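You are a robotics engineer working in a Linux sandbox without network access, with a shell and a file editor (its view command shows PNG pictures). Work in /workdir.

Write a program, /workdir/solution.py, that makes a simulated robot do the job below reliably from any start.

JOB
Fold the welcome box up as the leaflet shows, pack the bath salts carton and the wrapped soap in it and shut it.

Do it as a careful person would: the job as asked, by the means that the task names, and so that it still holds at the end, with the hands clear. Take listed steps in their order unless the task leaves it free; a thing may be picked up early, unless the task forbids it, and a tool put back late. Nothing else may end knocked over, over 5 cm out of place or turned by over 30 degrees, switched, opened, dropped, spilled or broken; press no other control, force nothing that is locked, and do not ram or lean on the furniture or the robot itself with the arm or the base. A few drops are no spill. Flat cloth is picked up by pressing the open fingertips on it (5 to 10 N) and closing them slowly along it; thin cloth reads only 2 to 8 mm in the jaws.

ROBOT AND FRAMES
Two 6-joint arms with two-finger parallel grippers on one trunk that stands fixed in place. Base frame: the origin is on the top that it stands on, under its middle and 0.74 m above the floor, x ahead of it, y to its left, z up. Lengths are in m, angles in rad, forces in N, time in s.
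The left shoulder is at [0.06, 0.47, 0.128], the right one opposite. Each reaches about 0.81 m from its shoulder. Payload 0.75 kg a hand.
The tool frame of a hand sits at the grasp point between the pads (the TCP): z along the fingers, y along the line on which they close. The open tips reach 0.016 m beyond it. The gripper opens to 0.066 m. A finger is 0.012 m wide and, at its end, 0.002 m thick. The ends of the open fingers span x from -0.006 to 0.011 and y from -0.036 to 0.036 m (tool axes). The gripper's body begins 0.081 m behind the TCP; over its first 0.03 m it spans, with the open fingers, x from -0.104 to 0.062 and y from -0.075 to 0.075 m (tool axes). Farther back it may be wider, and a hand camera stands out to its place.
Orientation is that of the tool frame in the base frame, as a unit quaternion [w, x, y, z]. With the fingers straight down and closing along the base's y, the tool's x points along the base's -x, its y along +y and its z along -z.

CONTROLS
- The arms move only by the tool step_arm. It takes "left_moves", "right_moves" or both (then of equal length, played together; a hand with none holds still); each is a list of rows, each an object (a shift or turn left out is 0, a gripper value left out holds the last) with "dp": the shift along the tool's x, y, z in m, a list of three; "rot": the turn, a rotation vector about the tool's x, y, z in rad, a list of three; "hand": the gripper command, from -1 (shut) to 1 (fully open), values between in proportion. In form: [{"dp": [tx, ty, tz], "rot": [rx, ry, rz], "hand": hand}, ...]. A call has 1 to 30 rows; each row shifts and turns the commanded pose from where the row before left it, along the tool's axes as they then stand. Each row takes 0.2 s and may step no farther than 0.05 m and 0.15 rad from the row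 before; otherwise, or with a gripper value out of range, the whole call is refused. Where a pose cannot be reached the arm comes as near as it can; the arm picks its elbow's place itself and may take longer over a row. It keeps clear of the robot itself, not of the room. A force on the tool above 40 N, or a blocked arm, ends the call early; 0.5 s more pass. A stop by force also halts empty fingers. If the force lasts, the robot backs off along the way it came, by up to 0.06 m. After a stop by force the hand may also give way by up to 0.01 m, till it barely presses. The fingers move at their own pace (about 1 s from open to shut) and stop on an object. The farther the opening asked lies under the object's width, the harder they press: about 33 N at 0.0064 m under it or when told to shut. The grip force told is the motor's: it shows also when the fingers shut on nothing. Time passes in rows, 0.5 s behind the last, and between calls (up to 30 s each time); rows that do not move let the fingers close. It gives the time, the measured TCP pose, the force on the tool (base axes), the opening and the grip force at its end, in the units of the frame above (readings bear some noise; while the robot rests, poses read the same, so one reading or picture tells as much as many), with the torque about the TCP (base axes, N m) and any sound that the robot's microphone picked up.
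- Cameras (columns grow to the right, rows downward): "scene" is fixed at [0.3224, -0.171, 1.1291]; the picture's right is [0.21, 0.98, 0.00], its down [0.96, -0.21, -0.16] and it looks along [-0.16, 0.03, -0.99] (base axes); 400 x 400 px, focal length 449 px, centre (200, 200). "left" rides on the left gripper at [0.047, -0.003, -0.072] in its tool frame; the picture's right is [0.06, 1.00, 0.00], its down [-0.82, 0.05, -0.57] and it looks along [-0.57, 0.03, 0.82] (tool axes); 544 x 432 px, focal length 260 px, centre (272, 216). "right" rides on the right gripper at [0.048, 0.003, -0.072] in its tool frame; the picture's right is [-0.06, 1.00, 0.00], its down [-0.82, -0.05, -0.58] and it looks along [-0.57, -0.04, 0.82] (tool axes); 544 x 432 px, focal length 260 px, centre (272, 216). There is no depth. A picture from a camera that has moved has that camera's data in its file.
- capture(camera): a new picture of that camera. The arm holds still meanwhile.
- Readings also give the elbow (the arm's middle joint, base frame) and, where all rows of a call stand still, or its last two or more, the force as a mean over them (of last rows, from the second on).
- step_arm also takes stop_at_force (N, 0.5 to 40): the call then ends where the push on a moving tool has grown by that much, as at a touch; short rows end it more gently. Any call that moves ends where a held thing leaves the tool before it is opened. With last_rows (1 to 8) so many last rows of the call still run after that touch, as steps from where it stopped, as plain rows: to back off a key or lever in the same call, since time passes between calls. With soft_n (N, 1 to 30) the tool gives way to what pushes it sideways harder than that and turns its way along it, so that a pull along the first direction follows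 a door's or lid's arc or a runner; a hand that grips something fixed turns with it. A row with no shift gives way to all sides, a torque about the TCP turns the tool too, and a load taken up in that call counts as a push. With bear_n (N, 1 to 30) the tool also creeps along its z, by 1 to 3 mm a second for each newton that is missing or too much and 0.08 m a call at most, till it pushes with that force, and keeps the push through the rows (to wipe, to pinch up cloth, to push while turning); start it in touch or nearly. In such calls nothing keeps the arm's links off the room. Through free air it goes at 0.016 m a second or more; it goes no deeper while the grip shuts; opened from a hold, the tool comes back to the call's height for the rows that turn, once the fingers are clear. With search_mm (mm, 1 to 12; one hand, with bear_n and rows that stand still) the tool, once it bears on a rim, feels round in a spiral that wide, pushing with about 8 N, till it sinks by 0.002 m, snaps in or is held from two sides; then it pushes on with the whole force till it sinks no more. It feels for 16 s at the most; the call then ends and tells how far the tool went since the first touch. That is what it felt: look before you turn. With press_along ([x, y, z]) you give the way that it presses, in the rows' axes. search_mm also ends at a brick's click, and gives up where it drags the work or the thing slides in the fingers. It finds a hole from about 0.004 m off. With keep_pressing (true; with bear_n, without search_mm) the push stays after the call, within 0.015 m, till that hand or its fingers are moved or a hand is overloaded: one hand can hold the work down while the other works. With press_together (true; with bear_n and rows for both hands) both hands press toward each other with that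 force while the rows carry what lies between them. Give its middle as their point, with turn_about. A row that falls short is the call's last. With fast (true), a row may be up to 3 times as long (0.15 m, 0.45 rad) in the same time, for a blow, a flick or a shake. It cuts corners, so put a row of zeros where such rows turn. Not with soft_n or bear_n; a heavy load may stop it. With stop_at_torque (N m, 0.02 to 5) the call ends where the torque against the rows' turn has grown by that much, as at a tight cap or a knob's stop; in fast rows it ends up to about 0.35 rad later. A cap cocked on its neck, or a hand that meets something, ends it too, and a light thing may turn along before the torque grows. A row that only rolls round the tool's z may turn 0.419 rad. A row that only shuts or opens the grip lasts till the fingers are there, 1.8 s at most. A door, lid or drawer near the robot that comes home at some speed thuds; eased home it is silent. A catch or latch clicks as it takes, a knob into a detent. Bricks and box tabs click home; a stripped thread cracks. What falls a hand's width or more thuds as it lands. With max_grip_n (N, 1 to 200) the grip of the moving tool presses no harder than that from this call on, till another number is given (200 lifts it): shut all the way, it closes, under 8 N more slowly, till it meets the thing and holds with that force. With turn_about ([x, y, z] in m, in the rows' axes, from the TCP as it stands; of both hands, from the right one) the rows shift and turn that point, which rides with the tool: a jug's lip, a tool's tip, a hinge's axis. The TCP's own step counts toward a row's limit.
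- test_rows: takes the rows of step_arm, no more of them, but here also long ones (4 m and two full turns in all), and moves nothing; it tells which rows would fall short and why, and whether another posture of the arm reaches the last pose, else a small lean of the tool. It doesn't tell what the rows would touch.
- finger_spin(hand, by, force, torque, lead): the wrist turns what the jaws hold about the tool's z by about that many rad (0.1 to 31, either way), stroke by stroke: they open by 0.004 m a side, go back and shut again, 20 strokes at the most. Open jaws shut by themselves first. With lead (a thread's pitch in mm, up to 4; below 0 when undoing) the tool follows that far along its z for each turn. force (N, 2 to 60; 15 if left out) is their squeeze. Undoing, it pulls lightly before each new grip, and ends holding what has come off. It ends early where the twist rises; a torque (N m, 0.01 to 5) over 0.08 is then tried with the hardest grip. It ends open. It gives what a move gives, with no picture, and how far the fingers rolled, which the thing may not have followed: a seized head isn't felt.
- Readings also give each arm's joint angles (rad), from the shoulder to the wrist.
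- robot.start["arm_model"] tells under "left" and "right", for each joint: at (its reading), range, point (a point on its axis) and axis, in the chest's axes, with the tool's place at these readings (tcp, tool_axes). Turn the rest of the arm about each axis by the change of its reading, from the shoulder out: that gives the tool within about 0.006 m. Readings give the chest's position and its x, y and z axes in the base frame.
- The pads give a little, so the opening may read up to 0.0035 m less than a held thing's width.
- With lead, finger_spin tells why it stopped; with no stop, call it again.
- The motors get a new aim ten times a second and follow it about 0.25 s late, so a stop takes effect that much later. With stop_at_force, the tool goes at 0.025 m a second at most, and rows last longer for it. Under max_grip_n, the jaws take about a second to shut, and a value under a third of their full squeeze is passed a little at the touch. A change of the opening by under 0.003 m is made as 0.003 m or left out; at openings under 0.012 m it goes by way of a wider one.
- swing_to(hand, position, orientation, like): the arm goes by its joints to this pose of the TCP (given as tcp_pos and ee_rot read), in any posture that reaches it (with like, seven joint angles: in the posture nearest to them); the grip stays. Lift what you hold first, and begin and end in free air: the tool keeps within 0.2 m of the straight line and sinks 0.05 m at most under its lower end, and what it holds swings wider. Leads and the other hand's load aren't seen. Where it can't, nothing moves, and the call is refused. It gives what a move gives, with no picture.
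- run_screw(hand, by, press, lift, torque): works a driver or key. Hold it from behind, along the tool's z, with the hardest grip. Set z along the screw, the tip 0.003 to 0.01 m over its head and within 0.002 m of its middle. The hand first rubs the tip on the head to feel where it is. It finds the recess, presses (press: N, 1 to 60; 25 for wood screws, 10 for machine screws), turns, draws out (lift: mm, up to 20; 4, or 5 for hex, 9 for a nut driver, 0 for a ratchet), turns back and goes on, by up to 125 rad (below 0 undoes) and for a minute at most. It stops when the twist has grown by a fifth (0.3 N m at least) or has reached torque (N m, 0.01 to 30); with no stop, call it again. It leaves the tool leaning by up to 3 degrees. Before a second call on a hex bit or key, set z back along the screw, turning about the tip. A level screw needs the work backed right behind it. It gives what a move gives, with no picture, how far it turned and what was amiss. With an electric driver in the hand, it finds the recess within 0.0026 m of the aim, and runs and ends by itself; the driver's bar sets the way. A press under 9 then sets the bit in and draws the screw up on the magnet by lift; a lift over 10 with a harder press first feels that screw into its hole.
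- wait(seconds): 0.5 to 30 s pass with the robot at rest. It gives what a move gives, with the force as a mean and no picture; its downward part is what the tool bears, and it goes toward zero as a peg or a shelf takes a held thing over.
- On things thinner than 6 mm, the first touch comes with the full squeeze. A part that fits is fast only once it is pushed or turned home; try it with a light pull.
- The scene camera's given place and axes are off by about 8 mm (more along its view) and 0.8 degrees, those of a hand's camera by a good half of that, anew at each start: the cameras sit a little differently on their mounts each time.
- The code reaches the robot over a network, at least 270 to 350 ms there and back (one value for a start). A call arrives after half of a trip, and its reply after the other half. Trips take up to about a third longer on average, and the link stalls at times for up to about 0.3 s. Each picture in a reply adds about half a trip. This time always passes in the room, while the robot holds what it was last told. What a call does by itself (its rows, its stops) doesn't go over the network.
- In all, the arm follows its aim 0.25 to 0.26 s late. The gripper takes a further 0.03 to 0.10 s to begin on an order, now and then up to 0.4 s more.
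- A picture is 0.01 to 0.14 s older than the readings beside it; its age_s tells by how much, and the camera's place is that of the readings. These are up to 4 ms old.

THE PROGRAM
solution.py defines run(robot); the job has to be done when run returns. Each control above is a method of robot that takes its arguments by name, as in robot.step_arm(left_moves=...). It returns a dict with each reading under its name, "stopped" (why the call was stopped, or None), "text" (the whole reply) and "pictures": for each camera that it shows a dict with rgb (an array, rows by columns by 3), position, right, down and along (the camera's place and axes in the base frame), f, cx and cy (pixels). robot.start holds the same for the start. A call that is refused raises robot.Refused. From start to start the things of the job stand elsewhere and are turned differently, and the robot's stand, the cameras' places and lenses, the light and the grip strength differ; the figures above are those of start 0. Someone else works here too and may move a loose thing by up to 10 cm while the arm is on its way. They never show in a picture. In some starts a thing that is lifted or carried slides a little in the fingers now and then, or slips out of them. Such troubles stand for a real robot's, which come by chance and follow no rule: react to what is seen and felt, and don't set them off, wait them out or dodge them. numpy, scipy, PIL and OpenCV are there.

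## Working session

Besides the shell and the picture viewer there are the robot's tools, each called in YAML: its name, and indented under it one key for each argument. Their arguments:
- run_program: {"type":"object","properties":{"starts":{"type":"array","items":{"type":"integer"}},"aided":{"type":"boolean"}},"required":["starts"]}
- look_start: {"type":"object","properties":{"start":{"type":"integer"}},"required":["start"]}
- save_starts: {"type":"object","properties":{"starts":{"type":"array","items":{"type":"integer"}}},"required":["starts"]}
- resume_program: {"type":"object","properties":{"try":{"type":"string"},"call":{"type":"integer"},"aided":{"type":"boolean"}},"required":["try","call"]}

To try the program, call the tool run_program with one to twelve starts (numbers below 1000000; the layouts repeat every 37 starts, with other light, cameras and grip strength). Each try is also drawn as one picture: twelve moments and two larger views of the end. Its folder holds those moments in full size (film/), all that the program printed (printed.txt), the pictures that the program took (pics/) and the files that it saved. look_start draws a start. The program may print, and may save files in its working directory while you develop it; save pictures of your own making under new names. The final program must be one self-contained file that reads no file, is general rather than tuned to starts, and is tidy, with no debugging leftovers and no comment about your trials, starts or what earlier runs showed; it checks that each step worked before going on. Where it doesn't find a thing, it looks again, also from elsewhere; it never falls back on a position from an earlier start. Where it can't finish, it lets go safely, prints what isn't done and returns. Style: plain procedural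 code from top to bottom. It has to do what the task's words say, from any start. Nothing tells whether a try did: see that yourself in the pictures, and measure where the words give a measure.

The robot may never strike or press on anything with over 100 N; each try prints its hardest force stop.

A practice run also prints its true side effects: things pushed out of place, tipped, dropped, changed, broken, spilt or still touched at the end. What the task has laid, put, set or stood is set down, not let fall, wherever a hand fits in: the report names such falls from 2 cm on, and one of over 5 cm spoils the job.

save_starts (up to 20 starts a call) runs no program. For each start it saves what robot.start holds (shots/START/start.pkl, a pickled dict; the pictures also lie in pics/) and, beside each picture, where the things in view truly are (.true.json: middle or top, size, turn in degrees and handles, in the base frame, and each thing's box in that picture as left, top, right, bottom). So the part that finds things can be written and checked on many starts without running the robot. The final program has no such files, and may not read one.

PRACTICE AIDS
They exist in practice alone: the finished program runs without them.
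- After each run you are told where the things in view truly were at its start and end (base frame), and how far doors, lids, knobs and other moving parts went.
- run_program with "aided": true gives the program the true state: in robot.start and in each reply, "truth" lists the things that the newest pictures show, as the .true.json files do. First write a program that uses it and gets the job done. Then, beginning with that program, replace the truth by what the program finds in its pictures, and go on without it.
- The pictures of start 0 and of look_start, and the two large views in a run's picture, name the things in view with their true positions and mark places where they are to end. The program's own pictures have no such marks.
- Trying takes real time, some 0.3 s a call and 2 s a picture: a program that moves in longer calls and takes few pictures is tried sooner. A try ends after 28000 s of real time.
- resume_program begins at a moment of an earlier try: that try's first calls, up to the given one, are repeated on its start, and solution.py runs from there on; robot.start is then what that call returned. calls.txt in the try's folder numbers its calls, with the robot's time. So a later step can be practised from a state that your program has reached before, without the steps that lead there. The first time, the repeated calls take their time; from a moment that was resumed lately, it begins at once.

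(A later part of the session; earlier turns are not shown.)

View /workdir/v/end0.png

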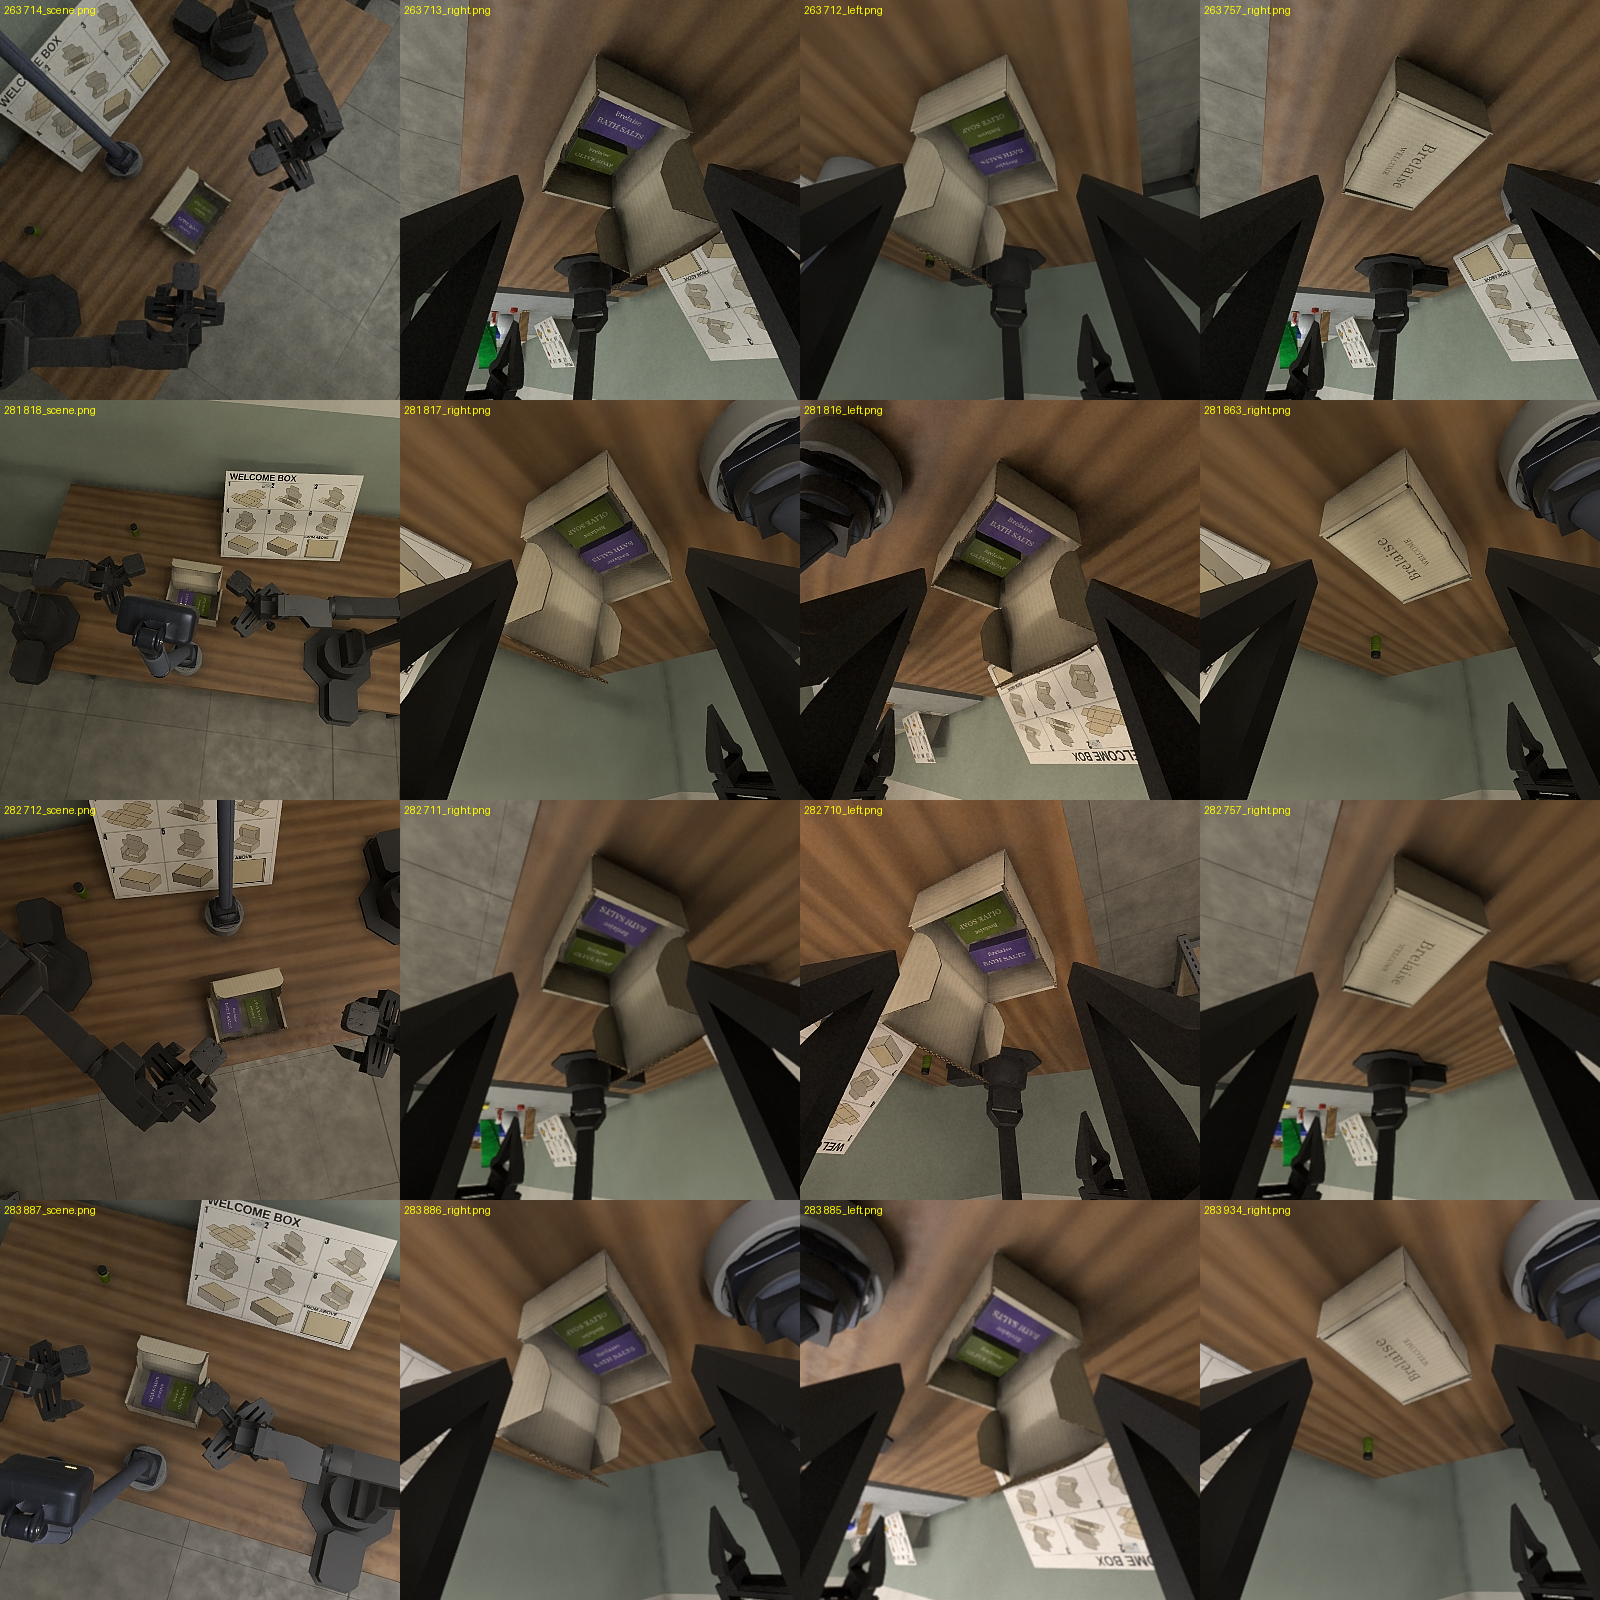

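View /workdir/v/end1.png

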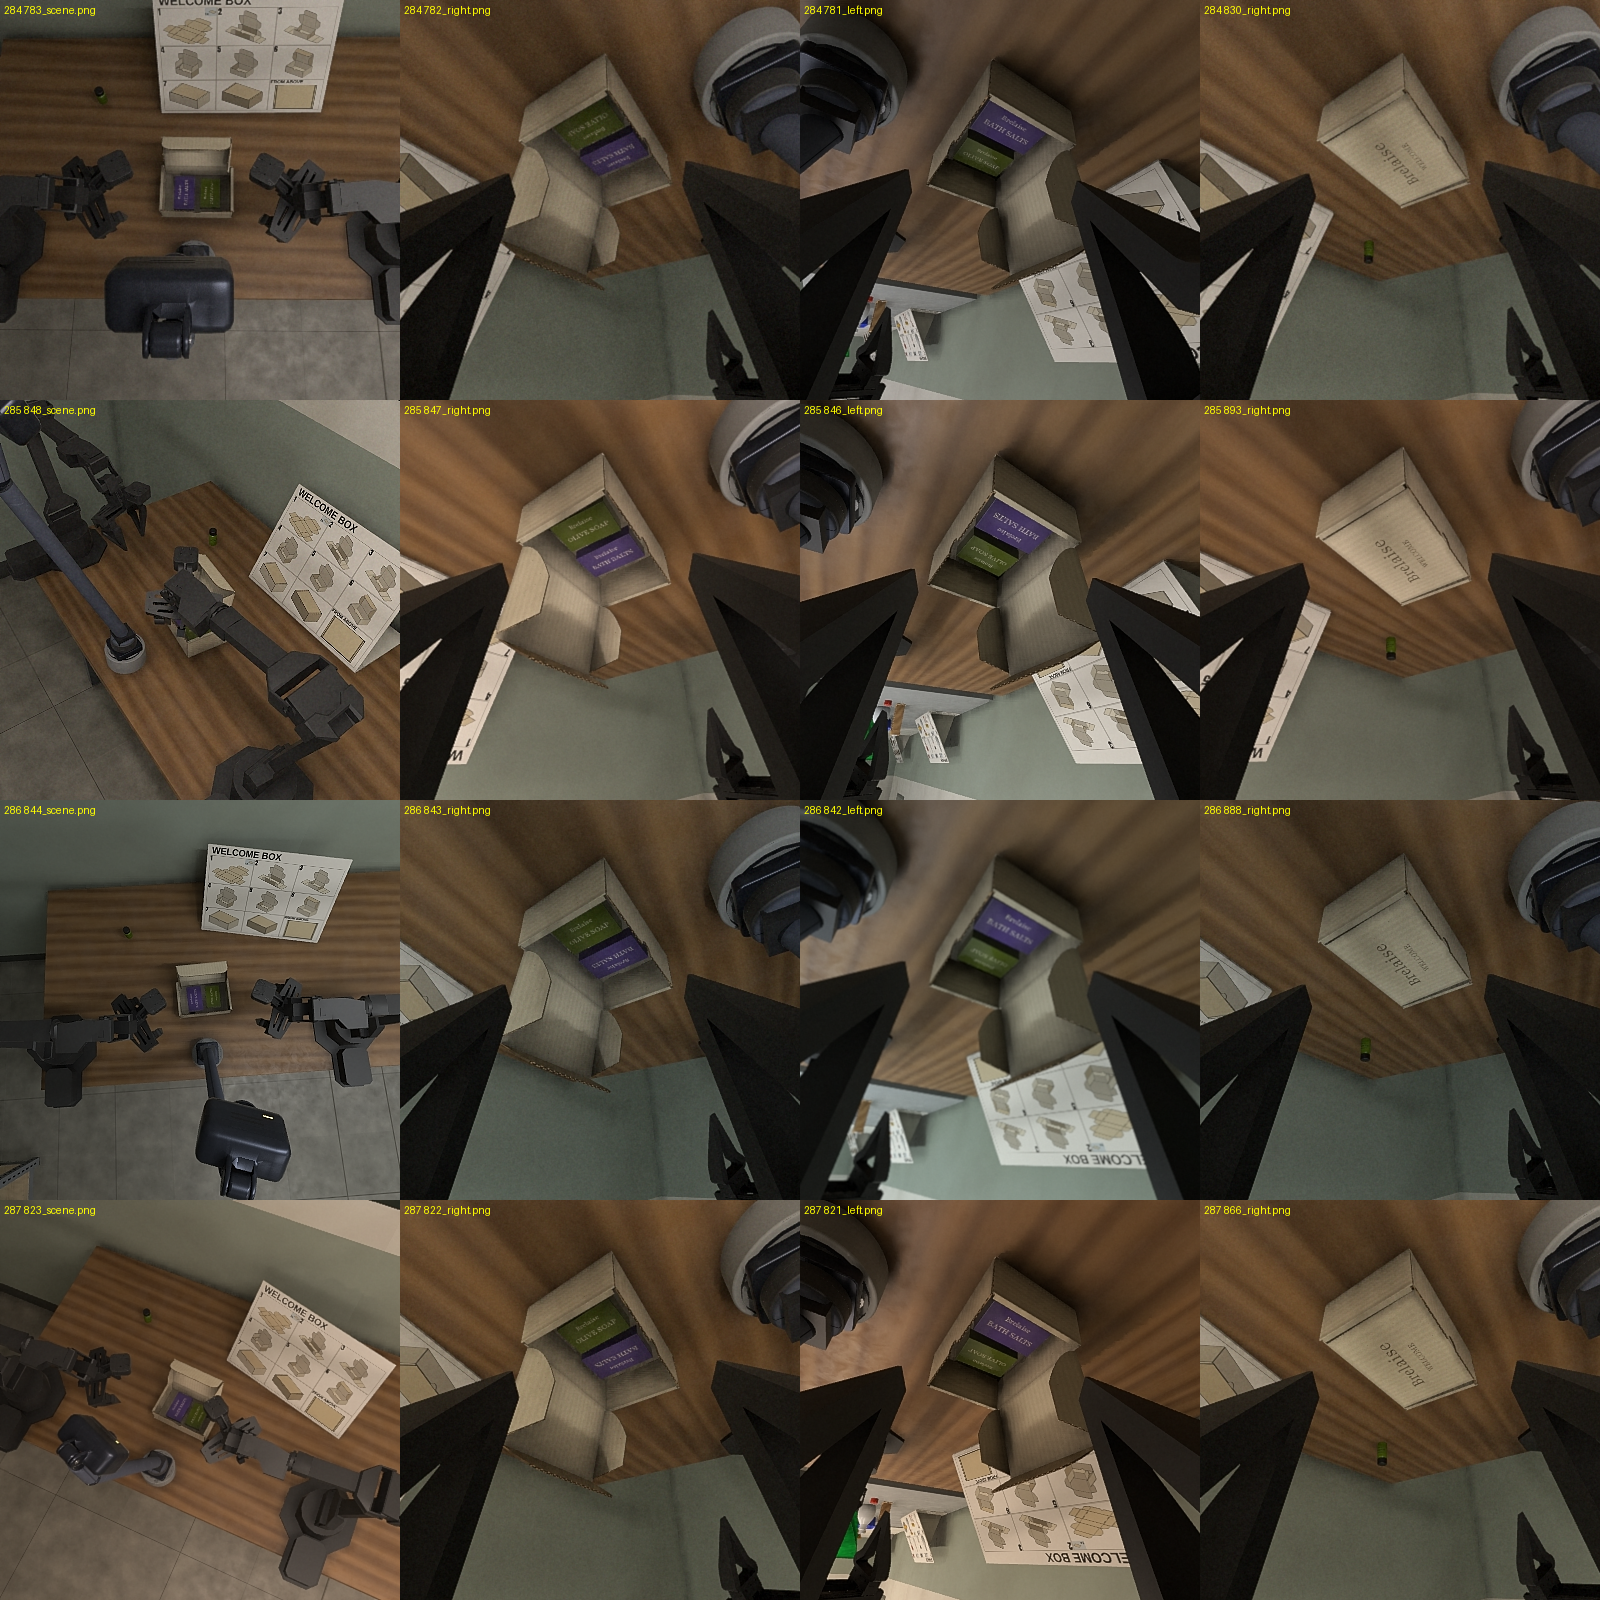

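View /workdir/v/end2.png

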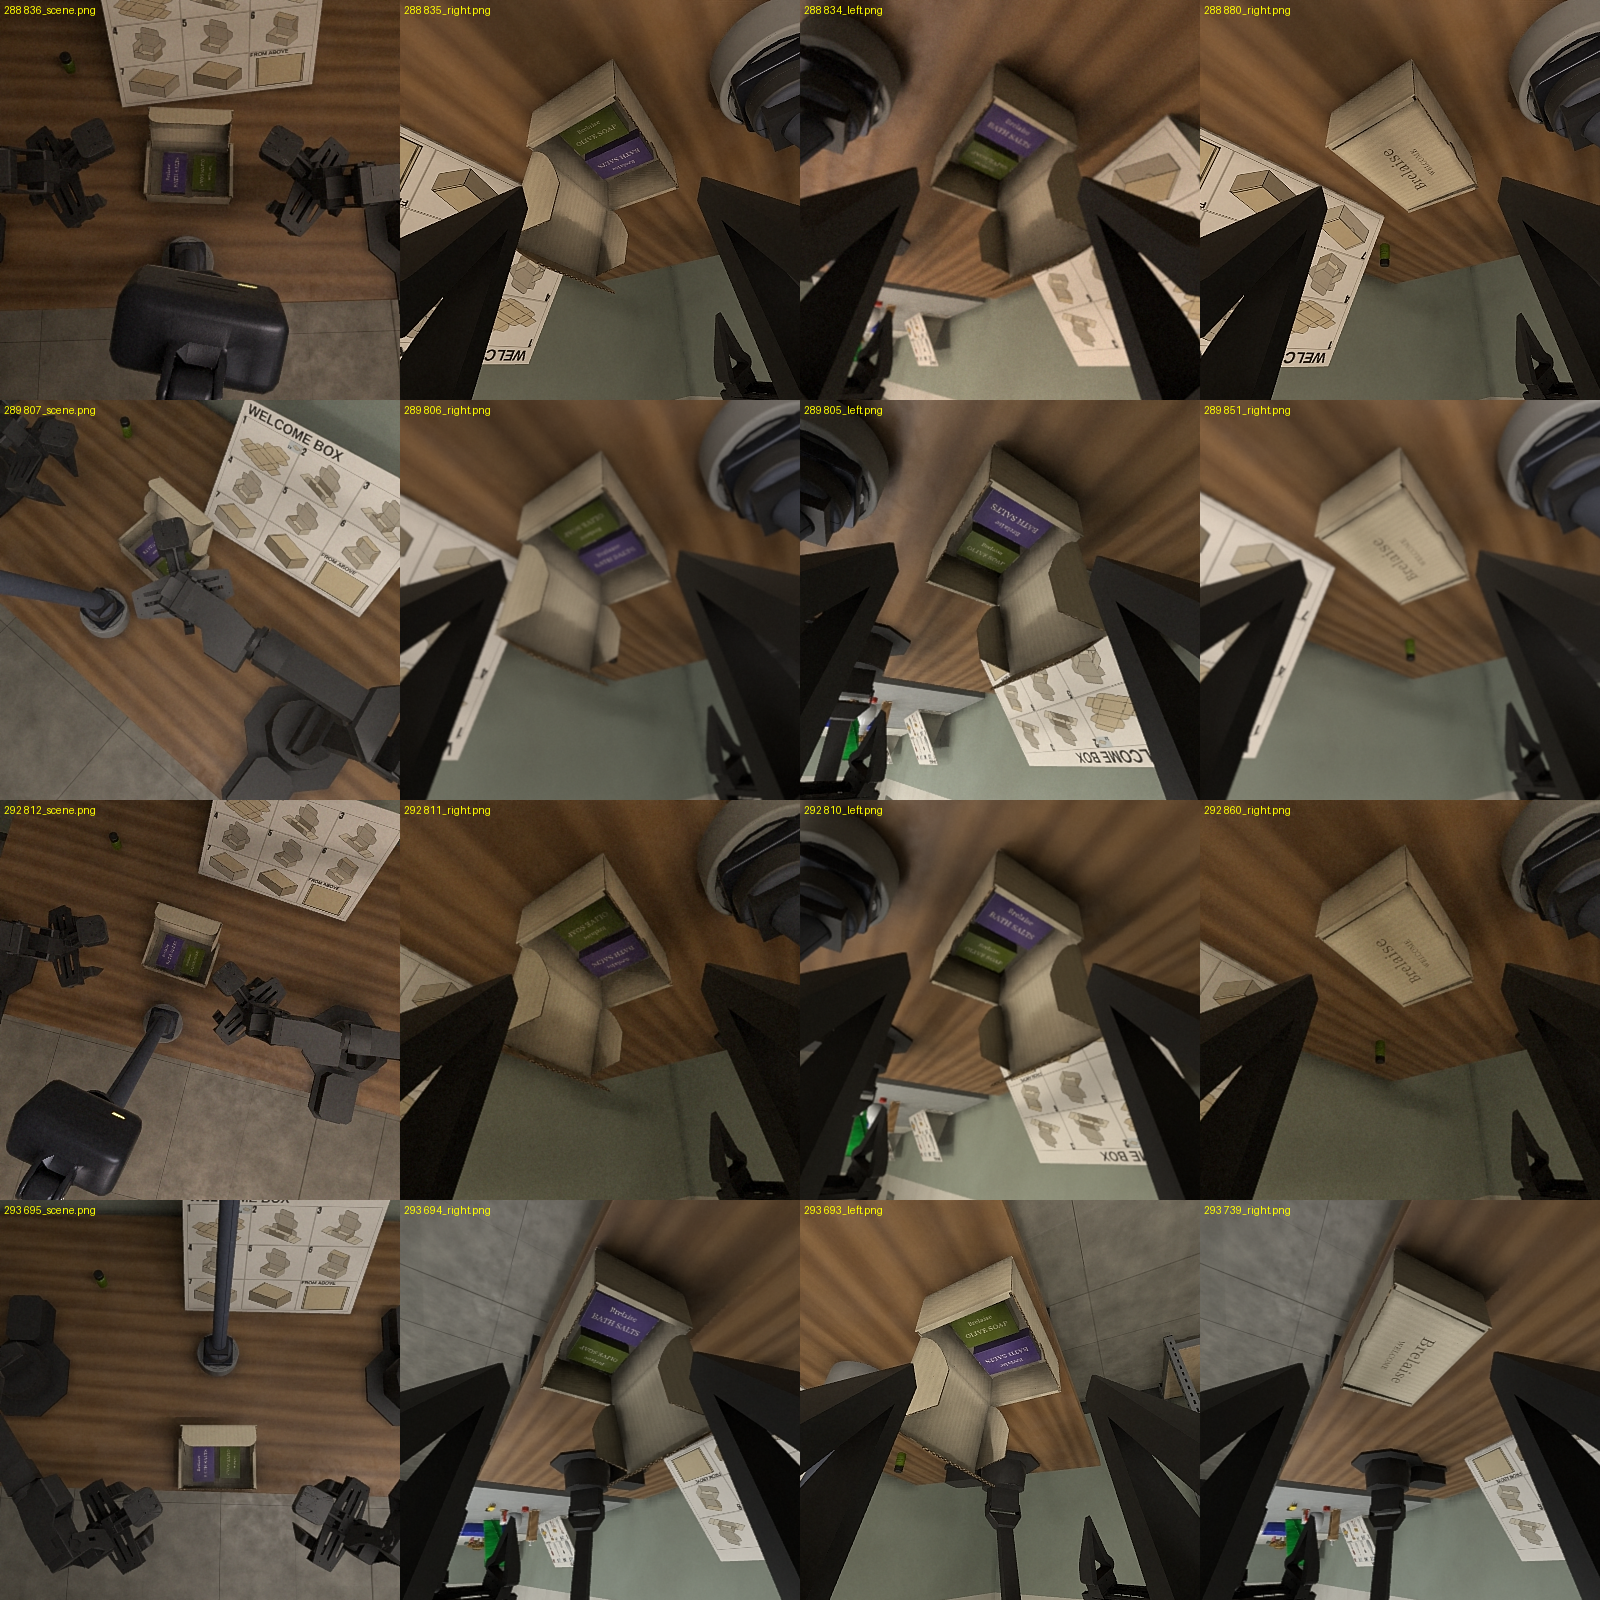

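```bash
cd /workdir; md5sum solution.py; sed -n 1,700p solution.py
```

```text
a9a53745d52a56eb091d3c213d8924f8  solution.py
"""Fold the welcome box, pack the bath salts carton and the wrapped soap in it, and shut it.

Both arms are first calibrated on the flat blank. From then on the program measures the box's folds in its pictures,
does the first thing that is not yet as the leaflet shows it, and measures again.
"""

from collections import Counter
from contextlib import suppress
from itertools import product

import cv2
import numpy as np
from scipy.spatial.distance import cdist
from scipy.spatial.transform import Rotation


# ---------------------------------------------------------------- frames and joints

HANDS = ("left", "right")
EX, EY, EZ = np.eye(3)
SHOULDER = {"left": np.array([0.06, 0.47, 0.128]), "right": np.array([0.06, -0.47, 0.128])}
JOINT_SIGNS = {"left": np.array([-1, 1, 1, -1, 1, -1]), "right": np.ones(6)}
UPPER_ARM, FOREARM, WRIST_TO_TCP = np.array([0.05955, 0, 0.3]), 0.3, 0.1998
JOINT_RANGE = np.array([[-3.05, 3.05], [-1.81, 1.22], [0.035, 3.1], [-3.05, 3.05], [-1.83, 2.19], [-3.05, 3.05]])
FULL_GAP = 0.066
TIP = np.array([0.0025, 0, 0.016])


def rot(v):
    return cv2.Rodrigues(np.asarray(v, float))[0]


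def rotvec(R):
    return Rotation.from_matrix(R).as_rotvec()


def unit(v):
    v = np.asarray(v, float)
    return v / np.linalg.norm(v)


def frame(R=np.eye(3), p=(0, 0, 0)):
    T = np.eye(4)
    T[:3, :3], T[:3, 3] = R, p
    return T


def inv(T):
    return frame(T[:3, :3].T, -T[:3, :3].T @ T[:3, 3])


def apply(T, points):
    return np.asarray(points, float) @ T[:3, :3].T + T[:3, 3]


def turn_about(point, axis, angle):
    R = rot(np.asarray(axis, float) * angle)
    return frame(R, point - R @ point)


def read_pose(reply, hand):
    """The tool's pose from the shoulder, as the motors tell it."""
    w, x, y, z = reply[hand + "_ee_rot"]
    return frame(Rotation.from_quat([x, y, z, w]).as_matrix(), reply[hand + "_tcp_pos"] - SHOULDER[hand])


def read_joints(reply, hand):
    return np.delete(reply[hand + "_joint angles"], 2) * JOINT_SIGNS[hand]


def rz(a):
    c, s = np.cos(a), np.sin(a)
    return np.array([[c, -s, 0], [s, c, 0], [0, 0, 1.0]])


def ry(a):
    c, s = np.cos(a), np.sin(a)
    return np.array([[c, 0, s], [0, 1.0, 0], [-s, 0, c]])


def chain(q):
    """The tool's pose from the shoulder."""
    R = rz(q[0]) @ ry(q[1])
    p = R @ UPPER_ARM
    R = R @ ry(q[2])
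    p = p + R[:, 2] * FOREARM
    R = R @ rz(q[3]) @ ry(q[4]) @ rz(q[5])
    return frame(R, p + R[:, 2] * WRIST_TO_TCP)


def wrap(a):
    return (a + np.pi) % (2 * np.pi) - np.pi


def unchain(T, near=None):
    """Joint angles for a tool pose from the shoulder, in the wrist posture closest to `near`."""
    w = T[:3, 3] - T[:3, 2] * WRIST_TO_TCP
    upper, bend = np.linalg.norm(UPPER_ARM), np.arctan2(UPPER_ARM[0], UPPER_ARM[2])
    waist = np.arctan2(w[1], w[0])
    elbow = np.arccos(np.clip((w @ w - upper ** 2 - FOREARM ** 2) / (2 * upper * FOREARM), -1, 1))
    shoulder = np.arctan2(np.hypot(w[0], w[1]), w[2]) - np.arctan2(FOREARM * np.sin(elbow), upper + FOREARM * np.cos(elbow))
    M = (rz(waist) @ ry(shoulder + elbow)).T @ T[:3, :3]
    roll, pitch = np.arctan2(M[1, 2], M[0, 2]), np.arccos(np.clip(M[2, 2], -1, 1))
    if near is not None and abs(wrap(roll - near[3])) > np.pi / 2:
        roll, pitch = wrap(roll + np.pi), -pitch
    N = (rz(roll) @ ry(pitch)).T @ M
    return np.array([waist, shoulder - bend, elbow + bend, roll, pitch, np.arctan2(N[1, 0], N[0, 0])])


bases = {hand: frame(p=SHOULDER[hand]) for hand in HANDS}


def forward(hand, q):
    return bases[hand] @ chain(q)


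def inverse(hand, T, near=None):
    return unchain(inv(bases[hand]) @ T, near)


def arm_statics(hand, q):
    """The joints' axes and places, and the torque of the arm's own weight about each."""
    waist = rz(q[0])
    upper = waist @ ry(q[1])
    fore = upper @ ry(q[2])
    rolled = fore @ rz(q[3])
    tool_z = (rolled @ ry(q[4]))[:, 2]
    elbow = upper @ UPPER_ARM
    wrist = elbow + fore[:, 2] * FOREARM
    axes = np.array([EZ, waist[:, 1], waist[:, 1], fore[:, 2], rolled[:, 1], tool_z])
    places = np.array([0 * elbow, 0 * elbow, elbow, wrist, wrist, wrist])
    links = ((2, 0.8, 0.75 * elbow), (3, 1.1, elbow + 0.15 * fore[:, 2]), (5, 1.0, wrist + 0.09 * tool_z))
    torque = np.zeros(6)
    for joints, mass, centre in links:
        torque[:joints] += -9.81 * mass * np.cross(axes[:joints], centre - places[:joints])[:, 2]
    return axes, apply(bases[hand], places), torque


# ---------------------------------------------------------------- the box
# Box frame: origin under the middle of the floor, x along its length, y toward the lid, z up.

CARD = 0.0016
SALTS, SOAP = "bath salts carton", "wrapped soap"
ITEMS = {SALTS: np.array([0.085, 0.05, 0.017]), SOAP: np.array([0.075, 0.048, 0.018])}


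def make_panels():
    """Each panel: name, parent, a point and the axis of its crease, its outline on the flat blank."""
    def mirrored(half):
        return half + [(-x, y) for x, y in half[::-1]]
    notch = [(10.5 * np.sin(a), -112.8 + 10.5 * np.cos(a)) for a in np.radians([12, 38, 64, 90])]
    corner = [(52 + 22 * np.cos(a), 252 + 22 * np.sin(a)) for a in np.radians([0, 22, 45, 68, 90])]
    ear = [(83.3, 58.2), (131.5, 58.2), (135.4, 62.2), (135.4, 95.7), (110.3, 109.9), (83.3, 111.5)]
    wing = [(77.5, 115.4), (85, 116.8), (95, 121.4), (105, 130.3), (115, 143.5), (126.7, 162), (126.7, 201.3),
            (77.5, 218.2)]
    table = [("floor", None, (0, 0), EX, mirrored([(85.7, -56), (85.7, 56)])),
             ("front", "floor", (0, -56), -EX, mirrored(notch + [(83.3, -112.8), (83.3, -56)])),
             ("back", "floor", (0, 56), EX, mirrored([(83.3, 56), (83.3, 112.8)])),
             ("lid", "back", (0, 112.8), EX, mirrored([(77.5, 112.8), (77.5, 222.6)])),
             ("tuck", "lid", (0, 222.6), EX, mirrored([(74, 222.6)] + corner))]
    for s, side in ((1, "+"), (-1, "-")):
        for name, parent, x, outline in (
                ("front ear", "front", 83.3, [(x, -y) for x, y in ear[::-1]]),
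                ("back ear", "back", 83.3, ear),
                ("wing", "lid", 77.5, wing),
                ("outer", "floor", 85.7, [(85.7, -56.8), (142.8, -56.8), (142.8, 56.8), (85.7, 56.8)]),
                ("rim", "outer" + side, 142.8, [(142.8, -54), (147.6, -54), (147.6, 54), (142.8, 54)]),
                ("inner", "rim" + side, 147.6, [(147.6, -53.5), (203.3, -51), (203.3, 51), (147.6, 53.5)])):
            table.append((name + side, parent, (s * x, 0), -s * EY, [(s * x, y) for x, y in outline[::s]]))
    return {name: {"parent": parent, "pivot": np.array([x / 1000, y / 1000, CARD / 2]), "axis": axis,
                   "outline": np.array(outline) / 1000} for name, parent, (x, y), axis, outline in table}


def inside(outline, points):
    a, b = outline, np.roll(outline, -1, 0)
    x, y = points[:, :1], points[:, 1:2]
    crossed = (a[:, 1] > y) != (b[:, 1] > y)
    at = a[:, 0] + (y - a[:, 1]) * (b[:, 0] - a[:, 0]) / (b[:, 1] - a[:, 1] + 1e-12)
    return (crossed & (x < at)).sum(1) % 2 == 1


def make_edges():
    """Points along the panels' outlines and the floor's slots: panel, place, direction, cut or creased."""
    loops = [(k, panel["outline"]) for k, panel in enumerate(PANELS.values())]
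    slot = np.array([(-1.8, -12), (-1.8, 12), (1.8, 12), (1.8, -12)])
    slots = [(0, (slot + (x, y)) / 1000) for x in (-81.3, 81.3) for y in (-29.7, 29.7)]
    rows = []
    for k, outline in loops + slots:
        for a, b in zip(outline, np.roll(outline, -1, 0)):
            count = max(1, round(np.linalg.norm(b - a) / 0.004))
            rows += [(k, *(a + (b - a) * (i + 0.5) / count), CARD / 2, *unit(b - a), 0) for i in range(count)]
    rows = np.array(rows)
    panel, place, along = rows[:, 0].astype(int), rows[:, 1:4], rows[:, 4:]
    beyond = place + 0.0004 * np.cross(along, EZ)
    creased = np.any([inside(outline, beyond) & (panel != k) for k, outline in loops], 0)
    return {"panel": panel, "place": place, "along": along, "creased": creased}


def make_surface(name):
    grid = np.mgrid[-0.21:0.21:0.014, -0.119:0.28:0.014].reshape(2, -1).T
    grid = grid[inside(PANELS[name]["outline"], grid)]
    return np.r_[np.c_[grid, np.full(len(grid), CARD / 2)], EDGES["place"][EDGES["panel"] == NAMES.index(name)][::2]]


PANELS = make_panels()
NAMES = list(PANELS)
EDGES = make_edges()
SURFACE = {name: make_surface(name) for name in NAMES}


def panel_frames(angles):
    """Where each panel is carried from its place on the flat blank, for fold angles in degrees."""
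    frames = {"floor": np.eye(4)}
    for name in NAMES[1:]:
        panel = PANELS[name]
        frames[name] = frames[panel["parent"]] @ turn_about(panel["pivot"], panel["axis"], np.radians(angles.get(name, 0)))
    return frames


# ---------------------------------------------------------------- what is known

class Trouble(Exception):
    """A step did not go as planned."""


class NoRoom(Trouble):
    """A step cannot be done where things now stand."""


link = {}
arms = {hand: {"offset": np.zeros(6), "lead": np.zeros(6), "push": np.zeros(3), "gap": FULL_GAP, "at work": False,
               "balked": []} for hand in HANDS}
mounts = dict.fromkeys(HANDS + ("scene",), np.eye(4))
world = {"box": np.eye(4), "angles": dict.fromkeys(NAMES[1:], 0.0), "tabs": dict.fromkeys(HANDS, 0),
         "table": (-1.0, 1.0), "clutter": np.zeros((0, 4)), "items": {}}


def other(hand):
    return HANDS[hand == "left"]


def sin(degrees):
    return np.sin(np.radians(degrees))


def cos(degrees):
    return np.cos(np.radians(degrees))


def shifted(T, x=0.0, y=0.0, z=0.0):
    return frame(p=(x, y, z)) @ T


def drawn_back(T, distance):
    return T @ frame(p=(0, 0, -distance))


def tool_pose(place, z, x, point=TIP):
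    """The tool pose with these axes that has `point` of the tool at `place`."""
    z = unit(z)
    x = unit(np.asarray(x, float) - z * (z @ x))
    R = np.c_[x, np.cross(z, x), z]
    return frame(R, np.asarray(place, float) - R @ point)


# ---------------------------------------------------------------- moving the arms

STIFFNESS = np.array([55, 210, 190, 50, 70, 9.0])
SAG = np.radians([0, 0.12, 0.1, 0.3, 0.2, 0])
FRICTION = np.radians([0.12, 0.13, 0.13, 0.2, 0.2, 0.16])


def act(control, **arguments):
    reply = link["reply"] = getattr(link["robot"], control)(**arguments)
    if "locking" in world:
        world["tabs"][world["locking"]] += reply["text"].count("click")
    return reply


def motor_joints(hand):
    return unchain(read_pose(link["reply"], hand), read_joints(link["reply"], hand))


def true_pose(hand):
    return forward(hand, motor_joints(hand) + arms[hand]["offset"])


def aim(hand):
    return forward(hand, arms[hand]["aim"])


def felt_force(hand):
    return np.array(link["reply"][hand + "_contact_force"])


def felt_gap(hand):
    return link["reply"][hand + "_finger_gap"]


def command_for(hand, q):
    """The joint angles to ask for, so that the soft joints come to rest at q."""
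    arm = arms[hand]
    arm["lead"] = np.clip(arm["lead"] + (q - arm["aim"]) / 0.002, -1, 1)
    arm["aim"] = q
    axes, places, weight = arm_statics(hand, q)
    torque = np.cross(axes, apply(forward(hand, q), TIP) - places) @ arm["push"]
    return q - arm["offset"] - SAG * weight + (FRICTION + 0.0013 * abs(weight)) * arm["lead"] + torque / STIFFNESS


def swing(hand, q):
    """Go straight through joint space: by the robot's own swing, or row by row where it declines."""
    arm = arms[hand]
    arm["push"] = np.zeros(3)
    stops = np.linspace(arm["aim"], q, int(abs(q - arm["aim"]).max() / 1.3) + 2)
    for start, end in zip(stops, stops[1:]):
        asked = command_for(hand, end)
        T = chain(asked)
        x, y, z, w = Rotation.from_matrix(T[:3, :3]).as_quat()
        try:
            act("swing_to", hand=hand, position=(SHOULDER[hand] + T[:3, 3]).tolist(), orientation=[w, x, y, z],
                like=np.insert(asked * JOINT_SIGNS[hand], 2, 0).tolist())
            arm["sent"] = T
        except link["robot"].Refused:
            arm["aim"] = start
            count = int((abs(end - start) * [16, 16, 16, 11, 11, 11]).sum()) + 2
            move(hand, [forward(hand, p) for p in np.linspace(start, end, count)[1:]], 0.04)
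        if link["reply"]["stopped"]:
            take_up_pose(hand)
            raise Trouble(link["reply"]["stopped"])


def take_up_pose(hand):
    """Go on from where the arm really is; a stop also sets the other arm's command to its reading."""
    arm = arms[hand]
    arm["aim"] = motor_joints(hand) + arm["offset"]
    arm["push"] = np.zeros(3)
    arm["sent"] = chain(command_for(hand, arm["aim"]))
    if link["reply"].get("stopped"):
        arms[other(hand)]["sent"] = read_pose(link["reply"], other(hand))


def lines(stops, step):
    """Poses in small steps from each stop to the next."""
    path = [stops[0]]
    for A, B in zip(stops, stops[1:]):
        turn, shift = rotvec(A[:3, :3].T @ B[:3, :3]), B[:3, 3] - A[:3, 3]
        count = int(max(np.linalg.norm(shift) / step, np.linalg.norm(turn) / 0.1)) + 1
        path += [frame(A[:3, :3] @ rot(turn * k / count), A[:3, 3] + shift * k / count) for k in range(1, count + 1)]
    return path


def row_to(hand, T):
    arm = arms[hand]
    D = inv(arm["sent"]) @ chain(command_for(hand, inverse(hand, T, arm["aim"])))
    shift, turn = D[:3, 3].round(4), rotvec(D[:3, :3]).round(3)
    arm["sent"] = arm["sent"] @ frame(rot(turn), shift)
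    return {"dp": shift.tolist(), "rot": turn.tolist()}


def grip_value(gap):
    return float(np.clip(2 * gap / FULL_GAP - 1, -1, 1))


def move(hand, poses, step=0.015, gap=None, push=None):
    """Lead the tool through poses, while the opening and the tip's push change evenly to new values."""
    arm = arms[hand]
    path = lines([aim(hand), *poses], step)
    pushes = np.linspace(arm["push"], arm["push"] if push is None else push, len(path))
    gaps = np.linspace(arm["gap"], arm["gap"] if gap is None else gap, len(path))
    for first in range(1, len(path), 30):
        rows = []
        for T, arm["push"], arm["gap"] in zip(path[first:first + 30], pushes[first:], gaps[first:]):
            rows.append(row_to(hand, T))
            if gap is not None:
                rows[-1]["hand"] = grip_value(arm["gap"])
        try:
            reason = act("step_arm", **{hand + "_moves": rows})["stopped"]
        except link["robot"].Refused as refusal:
            reason = str(refusal)
        if reason:
            take_up_pose(hand)
            raise Trouble(reason)
        if "out of reach" in link["reply"]["text"] or "would meet" in link["reply"]["text"]:
            take_up_pose(hand)
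            arm["balked"].append(arm["aim"])
            raise NoRoom("the %s arm falls short" % hand)


def set_gap(hand, gap):
    if gap != arms[hand]["gap"]:
        arms[hand]["gap"] = gap
        for _ in range(3):
            if not act("step_arm", **{hand + "_moves": [{"hand": grip_value(gap)}]})["stopped"]:
                return
            take_up_pose(hand)


def push_down(hand, force):
    move(hand, [aim(hand)], push=-force * EZ)


def bear(hand, force, free=None):
    """Push down with this force beyond what the hand felt when free."""
    if free is None:
        free = felt_force(hand)[2]
        push_down(hand, force)
    for _ in range(4):
        missing = force - (felt_force(hand)[2] - free)
        if missing > 1.5:
            push_down(hand, min(0.7 * missing, 5) - arms[hand]["push"][2])


def press_on(hand, T, force):
    """Feel down to a surface near the pose T and bear on it."""
    move(hand, [shifted(T, z=0.009)])
    move(hand, [shifted(T, z=0.004)], 0.002)
    free = felt_force(hand)[2]
    for _ in range(12):
        if felt_force(hand)[2] - free < 2.5:
            move(hand, [shifted(aim(hand), z=-0.001)])
    bear(hand, force, free)


# ---------------------------------------------------------------- keeping clear

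BODY = np.array([[(-112, -22, -136), (-60, 22, -95)], [(-62, -15, -135), (-20, 15, -105)],
                 [(20, -12, -92), (62, 12, -64)], [(-22, -75, -111), (22, 75, -81)],
                 [(-30, -35, -225), (30, 35, -111)]]) / 1000
FINGER = np.array([[(-7, 0, 4), (11, 6, 16)], [(-10, 0, -10), (13, 12, 4)], [(-15, 0, -28), (17, 20, -10)],
                   [(-21, 0, -50), (22, 31, -28)], [(-25, 0, -81), (25, 37, -50)]]) / 1000
CORNERS = np.array([(i, j, k) for i in (0, 1) for j in (0, 1) for k in (0, 1)])
POST = np.array([(-0.26 * max(z - 0.07, 0), 0, z, np.interp(z, (0.025, 0.1, 0.7), (0.053, 0.03, 0.05)))
                 for z in np.arange(0, 0.7, 0.025)])
FEET = np.array([(SHOULDER[hand][0] - back, SHOULDER[hand][1], z, radius)
                 for hand in HANDS for back, z, radius in ((0, 0.01, 0.105), (0.11, 0.03, 0.06), (0.16, 0.03, 0.06))])
FIXTURES = np.r_[POST, FEET]
TRUNK = np.r_[POST, [(*SHOULDER[hand][:2], 0.11, 0.1) for hand in HANDS]]


def hand_blocks(gap):
    finger = FINGER + [0, gap / 2, 0]
    return np.concatenate([BODY, finger, finger * [1, -1, 1]])


def block_corners(blocks):
    return (blocks[:, :1] + CORNERS * (blocks[:, 1:] - blocks[:, :1])).reshape(-1, 3)


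def balls(points, radius=0.0):
    return np.c_[points, np.full(len(points), radius)]


def link_balls(hand, q):
    places = arm_statics(hand, q)[1]
    return balls(np.r_[np.linspace(places[0], places[2], 7), np.linspace(places[2], places[3], 10)], 0.04)


def arm_balls(hand, q, gap):
    return np.r_[link_balls(hand, q), balls(apply(forward(hand, q), block_corners(hand_blocks(gap))), 0.005)]


def box_points(box, angles):
    frames = panel_frames(angles)
    return np.concatenate([apply(box @ frames[name], SURFACE[name]) for name in NAMES])


def item_block(name):
    return np.array([[-ITEMS[name] / 2, ITEMS[name] / 2]])


def item_balls(but=None):
    points = [apply(pose, block_corners(item_block(name)) * [length, 1, 1])
              for name, pose in world["items"].items() if name != but for length in (1, 0.33)]
    return balls(np.reshape(points, (-1, 3)))


def scenery():
    return np.r_[FIXTURES, world["clutter"]]


def surroundings(hand, but=None):
    partner, items = arms[other(hand)], item_balls(but)
    outside = (abs(apply(inv(world["box"]), items[:, :3])[:, :2]) > [0.08, 0.056]).any(1)
    flat = world["angles"]["back"] < 50
    return np.r_[scenery(), items[outside | flat], arm_balls(other(hand), partner["aim"], partner["gap"])]


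def block_distance(T, blocks, things):
    local = apply(inv(T), things[:, :3])
    close = np.linalg.norm(local - [0, 0, -0.1], axis=1) - things[:, 3] < 0.19
    beyond = abs(local[close, None] - blocks.mean(1)) - abs(blocks[:, 1] - blocks[:, 0]) / 2
    distance = np.linalg.norm(np.maximum(beyond, 0), axis=2) + np.minimum(beyond.max(2), 0)
    return (distance - things[close, 3:]).min(initial=0.06)


def ball_distance(a, b):
    return (cdist(a[:, :3], b[:, :3]) - a[:, 3:] - b[:, 3]).min(initial=1.0)


def clearance(hand, q, gap, things, card, handling=False):
    """The least room round the arm; while it handles something, its fingers may touch the card and the table's top."""
    T, blocks, links = forward(hand, q), hand_blocks(gap), link_balls(hand, q)
    parts = np.r_[links, balls(apply(T, block_corners(blocks)))]
    parts[len(links) + 8 * len(BODY):, 2] += 0.02 * handling
    off_table = np.max([parts[:, 2], world["table"][0] - parts[:, 0], parts[:, 0] - world["table"][1]], 0) - parts[:, 3]
    return min(off_table.min(), block_distance(T, blocks, np.r_[things, links[:7]]),
               block_distance(T, BODY if handling else blocks, balls(card)),
               ball_distance(links[3:], np.r_[things, balls(card[::4])]))


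def willingness(hand, q, gap):
    """From 0 to 1: how readily the robot, which judges its room to itself by the motors' readings, takes this posture."""
    as_read = shifted(chain(q - arms[hand]["offset"]), *SHOULDER[hand])
    return np.interp(block_distance(as_read, hand_blocks(gap), TRUNK), (-0.004, 0.008), (0, 1))


def joint_paths(hand, poses):
    """The joints' way along poses in either wrist posture, each with its room to the limits."""
    first = inverse(hand, poses[0])
    for start in (first, inverse(hand, poses[0], first + np.pi * np.eye(6)[3])):
        Q = [start]
        for T in poses[1:]:
            Q.append(inverse(hand, T, Q[-1]))
        Q = np.unwrap(Q, axis=0)
        wrists = [np.linalg.norm((drawn_back(T, WRIST_TO_TCP)[:3, 3] - SHOULDER[hand])[:2]) for T in poses]
        yield Q, min((Q - JOINT_RANGE[:, 0]).min(), (JOINT_RANGE[:, 1] - Q).min(), Q[:, 2].min() - 0.45,
                     abs(Q[:, 4]).min() - 0.2, 4 * (min(wrists) - 0.14))


def best_way(hand, options, cards, gap, things):
    """Of (cost, poses, label) options, the one that the arm follows most freely: its score, joint angles and label."""
    def effort(Q):
        return 0.02 * abs(Q[0] - arms[hand]["aim"]).max() + sum(abs(Q - q).max(1).min() < 0.2 for q in arms[hand]["balked"])

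    ranked = [(min(room / 0.2, 1), cost + effort(Q), Q, label)
              for cost, poses, label in options for Q, room in joint_paths(hand, poses) if room > 0]
    best = (-np.inf, None, None)
    for ease, cost, Q, label in sorted(ranked, key=lambda way: way[1] - way[0]):
        for k, q in enumerate(Q):
            if ease - cost <= best[0] or ease < 0:
                break
            ease = min(ease, clearance(hand, q, gap, things, cards[min(k, len(cards) - 1)], True) / 0.015,
                       willingness(hand, q, gap))
        if ease - cost > best[0] and ease >= 0:
            best = (ease - cost, Q, label)
    return best


def raised(q, by):
    """The posture with the wrist this much higher, and drawn in toward the shoulder."""
    T = chain(q)
    out = drawn_back(T, WRIST_TO_TCP)[:2, 3]
    inward = -unit(out) * np.clip(np.linalg.norm(out) - 0.09, 0, 1.2 * by)
    return np.r_[unchain(shifted(T, *inward, by))[:3], q[3:]]


def travel(hand, q, gap=FULL_GAP):
    """Bring the arm to joint angles q by the lowest way that keeps clear of everything."""
    set_gap(hand, gap)
    start, things = arms[hand]["aim"], surroundings(hand)
    card = box_points(world["box"], world["angles"])
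    rooms = {}

    def room(a, b):
        key = (a.tobytes(), b.tobytes())
        if key not in rooms:
            count = int((abs(b - a) * [20, 20, 20, 8, 8, 5]).max()) + 2
            rooms[key] = min(clearance(hand, p, gap, things, card) for p in np.linspace(a, b, count))
        return rooms[key]

    enough = min(0.035, room(start, start) - 0.003, room(q, q) - 0.003)
    ways = [[start, q]] + [[start, raised(start, by), raised(q, by), q] for by in (0.05, 0.1, 0.15, 0.22)]
    ways += [[start, raised(start, by), raised(REST[hand], by), raised(q, by), q] for by in (0, 0.08, 0.16)]
    best = (-np.inf, None)
    for way in ways:
        best = max(best, (min(room(a, b) for a, b in zip(way, way[1:])), way), key=lambda pair: pair[0])
        if best[0] >= enough:
            break
    if best[0] < min(0.0, enough):
        raise Trouble("no free way for the %s arm" % hand)
    for p in best[1][1:]:
        if abs(p - arms[hand]["aim"]).max() > 1e-6:
            swing(hand, p)


REST = {hand: inverse(hand, tool_pose([0.22, side * 0.26, 0.33], [0, -side * sin(22), -cos(22)], side * EY))
        for hand, side in (("left", 1), ("right", -1))}


def rest(hand):
    travel(hand, REST[hand])


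def rest_both():
    for hand in HANDS:
        rest(hand)


# ---------------------------------------------------------------- pictures

MIDDLE = (0.15, 0.0)
wood_tones = {}


def camera_pose(picture):
    U, _, V = np.linalg.svd(np.c_[picture["right"], picture["down"], picture["along"]])
    return frame(U @ V, picture["position"])


def nudge(values):
    return frame(rot(values[:3]), values[3:])


def project(view, points):
    local = (points - view["T"][:3, 3]) @ view["T"][:3, :3]
    return np.clip(view["centre"] + view["f"] * local[..., :2] / np.maximum(local[..., 2:], 1e-4), -9000, 9000)


def sample(image, pixels):
    rows = pixels.reshape(-1, pixels.shape[-2], 2).astype(np.float32)
    return cv2.remap(image, rows, None, cv2.INTER_LINEAR).reshape(pixels.shape[:-1] + image.shape[2:])


def blur(image, sigma):
    return cv2.GaussianBlur(image.astype(np.float32), (0, 0), sigma)


def slopes(image):
    return cv2.Sobel(image, cv2.CV_32F, 1, 0) / 8, cv2.Sobel(image, cv2.CV_32F, 0, 1) / 8


def clear_of_robot(view):
    """1 where the picture shows nothing of the robot itself, else 0."""
    hidden = np.zeros(view["rgb"].shape[:2], np.uint8)
    round_parts = [POST * [1, 1, 1, 0.9]]
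    for hand in HANDS:
        blocks = hand_blocks(felt_gap(hand))[len(BODY) * (hand == view["camera"]):]
        for corners in apply(true_pose(hand), block_corners(blocks)).reshape(-1, 8, 3):
            if hand == view["camera"] or apply(inv(view["T"]), corners)[:, 2].min() > 0.01:
                cv2.fillConvexPoly(hidden, cv2.convexHull(project(view, corners).astype(np.int32)), 1)
        if hand != view["camera"]:
            round_parts.append(link_balls(hand, arms[hand]["aim"]))
    for ball in np.concatenate(round_parts):
        depth = apply(inv(view["T"]), ball[:3])[2]
        if depth > 0.08:
            cv2.circle(hidden, project(view, ball[:3]).astype(int).tolist(), int(view["f"] * ball[3] / depth), 1, -1)
    return 1 - cv2.dilate(hidden, np.ones((5, 5))).astype(np.float32)


def lens_pose(view):
    camera = view["camera"]
    if camera in HANDS:
        return forward(camera, view["joints"] + arms[camera]["offset"]) @ arms[camera]["lens"] @ mounts[camera]
    return view["given"] @ mounts[camera]


def make_view(camera, picture):
    view = {"camera": camera, "rgb": picture["rgb"], "f": picture["f"], "given": camera_pose(picture),
            "centre": np.array([picture["cx"], picture["cy"]]) - 0.5}
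    if camera in HANDS:
        view["joints"] = unchain(shifted(view["given"], *-SHOULDER[camera]) @ inv(arms[camera]["lens"]), arms[camera]["aim"])
    view["T"] = lens_pose(view)
    view["clear"] = clear_of_robot(view)
    return view


def take_view(camera):
    return make_view(camera, link["robot"].capture(camera=camera)["pictures"][camera])


def take_views():
    return [take_view(camera) for camera in mounts]


def plane(centre, half, cell):
    """A square grid of points at table height."""
    steps = np.arange(-half, half, cell)
    return np.dstack(np.meshgrid(centre[0] + steps, centre[1] + steps, 0.0, indexing="ij"))


CELL = 0.005
TABLE = plane(MIDDLE, 0.75, CELL)


def from_map(table_map, points):
    return sample(table_map, (points - TABLE[0, 0])[..., 1::-1] / CELL)


def inland(points):
    """How far from the table's free edge."""
    return (points[..., 0] - world["edge"]) * np.cos(world["facing"])


def colours(view):
    """Which pixels show what, judged by their tint and brightness against the wooden top."""
    if "colours" not in view:
        r, g, b = np.log(blur(view["rgb"], 0.7) + 2).transpose(2, 0, 1)
        tone = np.dstack([r - g, g - b, g])
        if view["camera"] not in wood_tones:
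            pixels = project(view, plane(MIDDLE, 0.45, 0.008))
```

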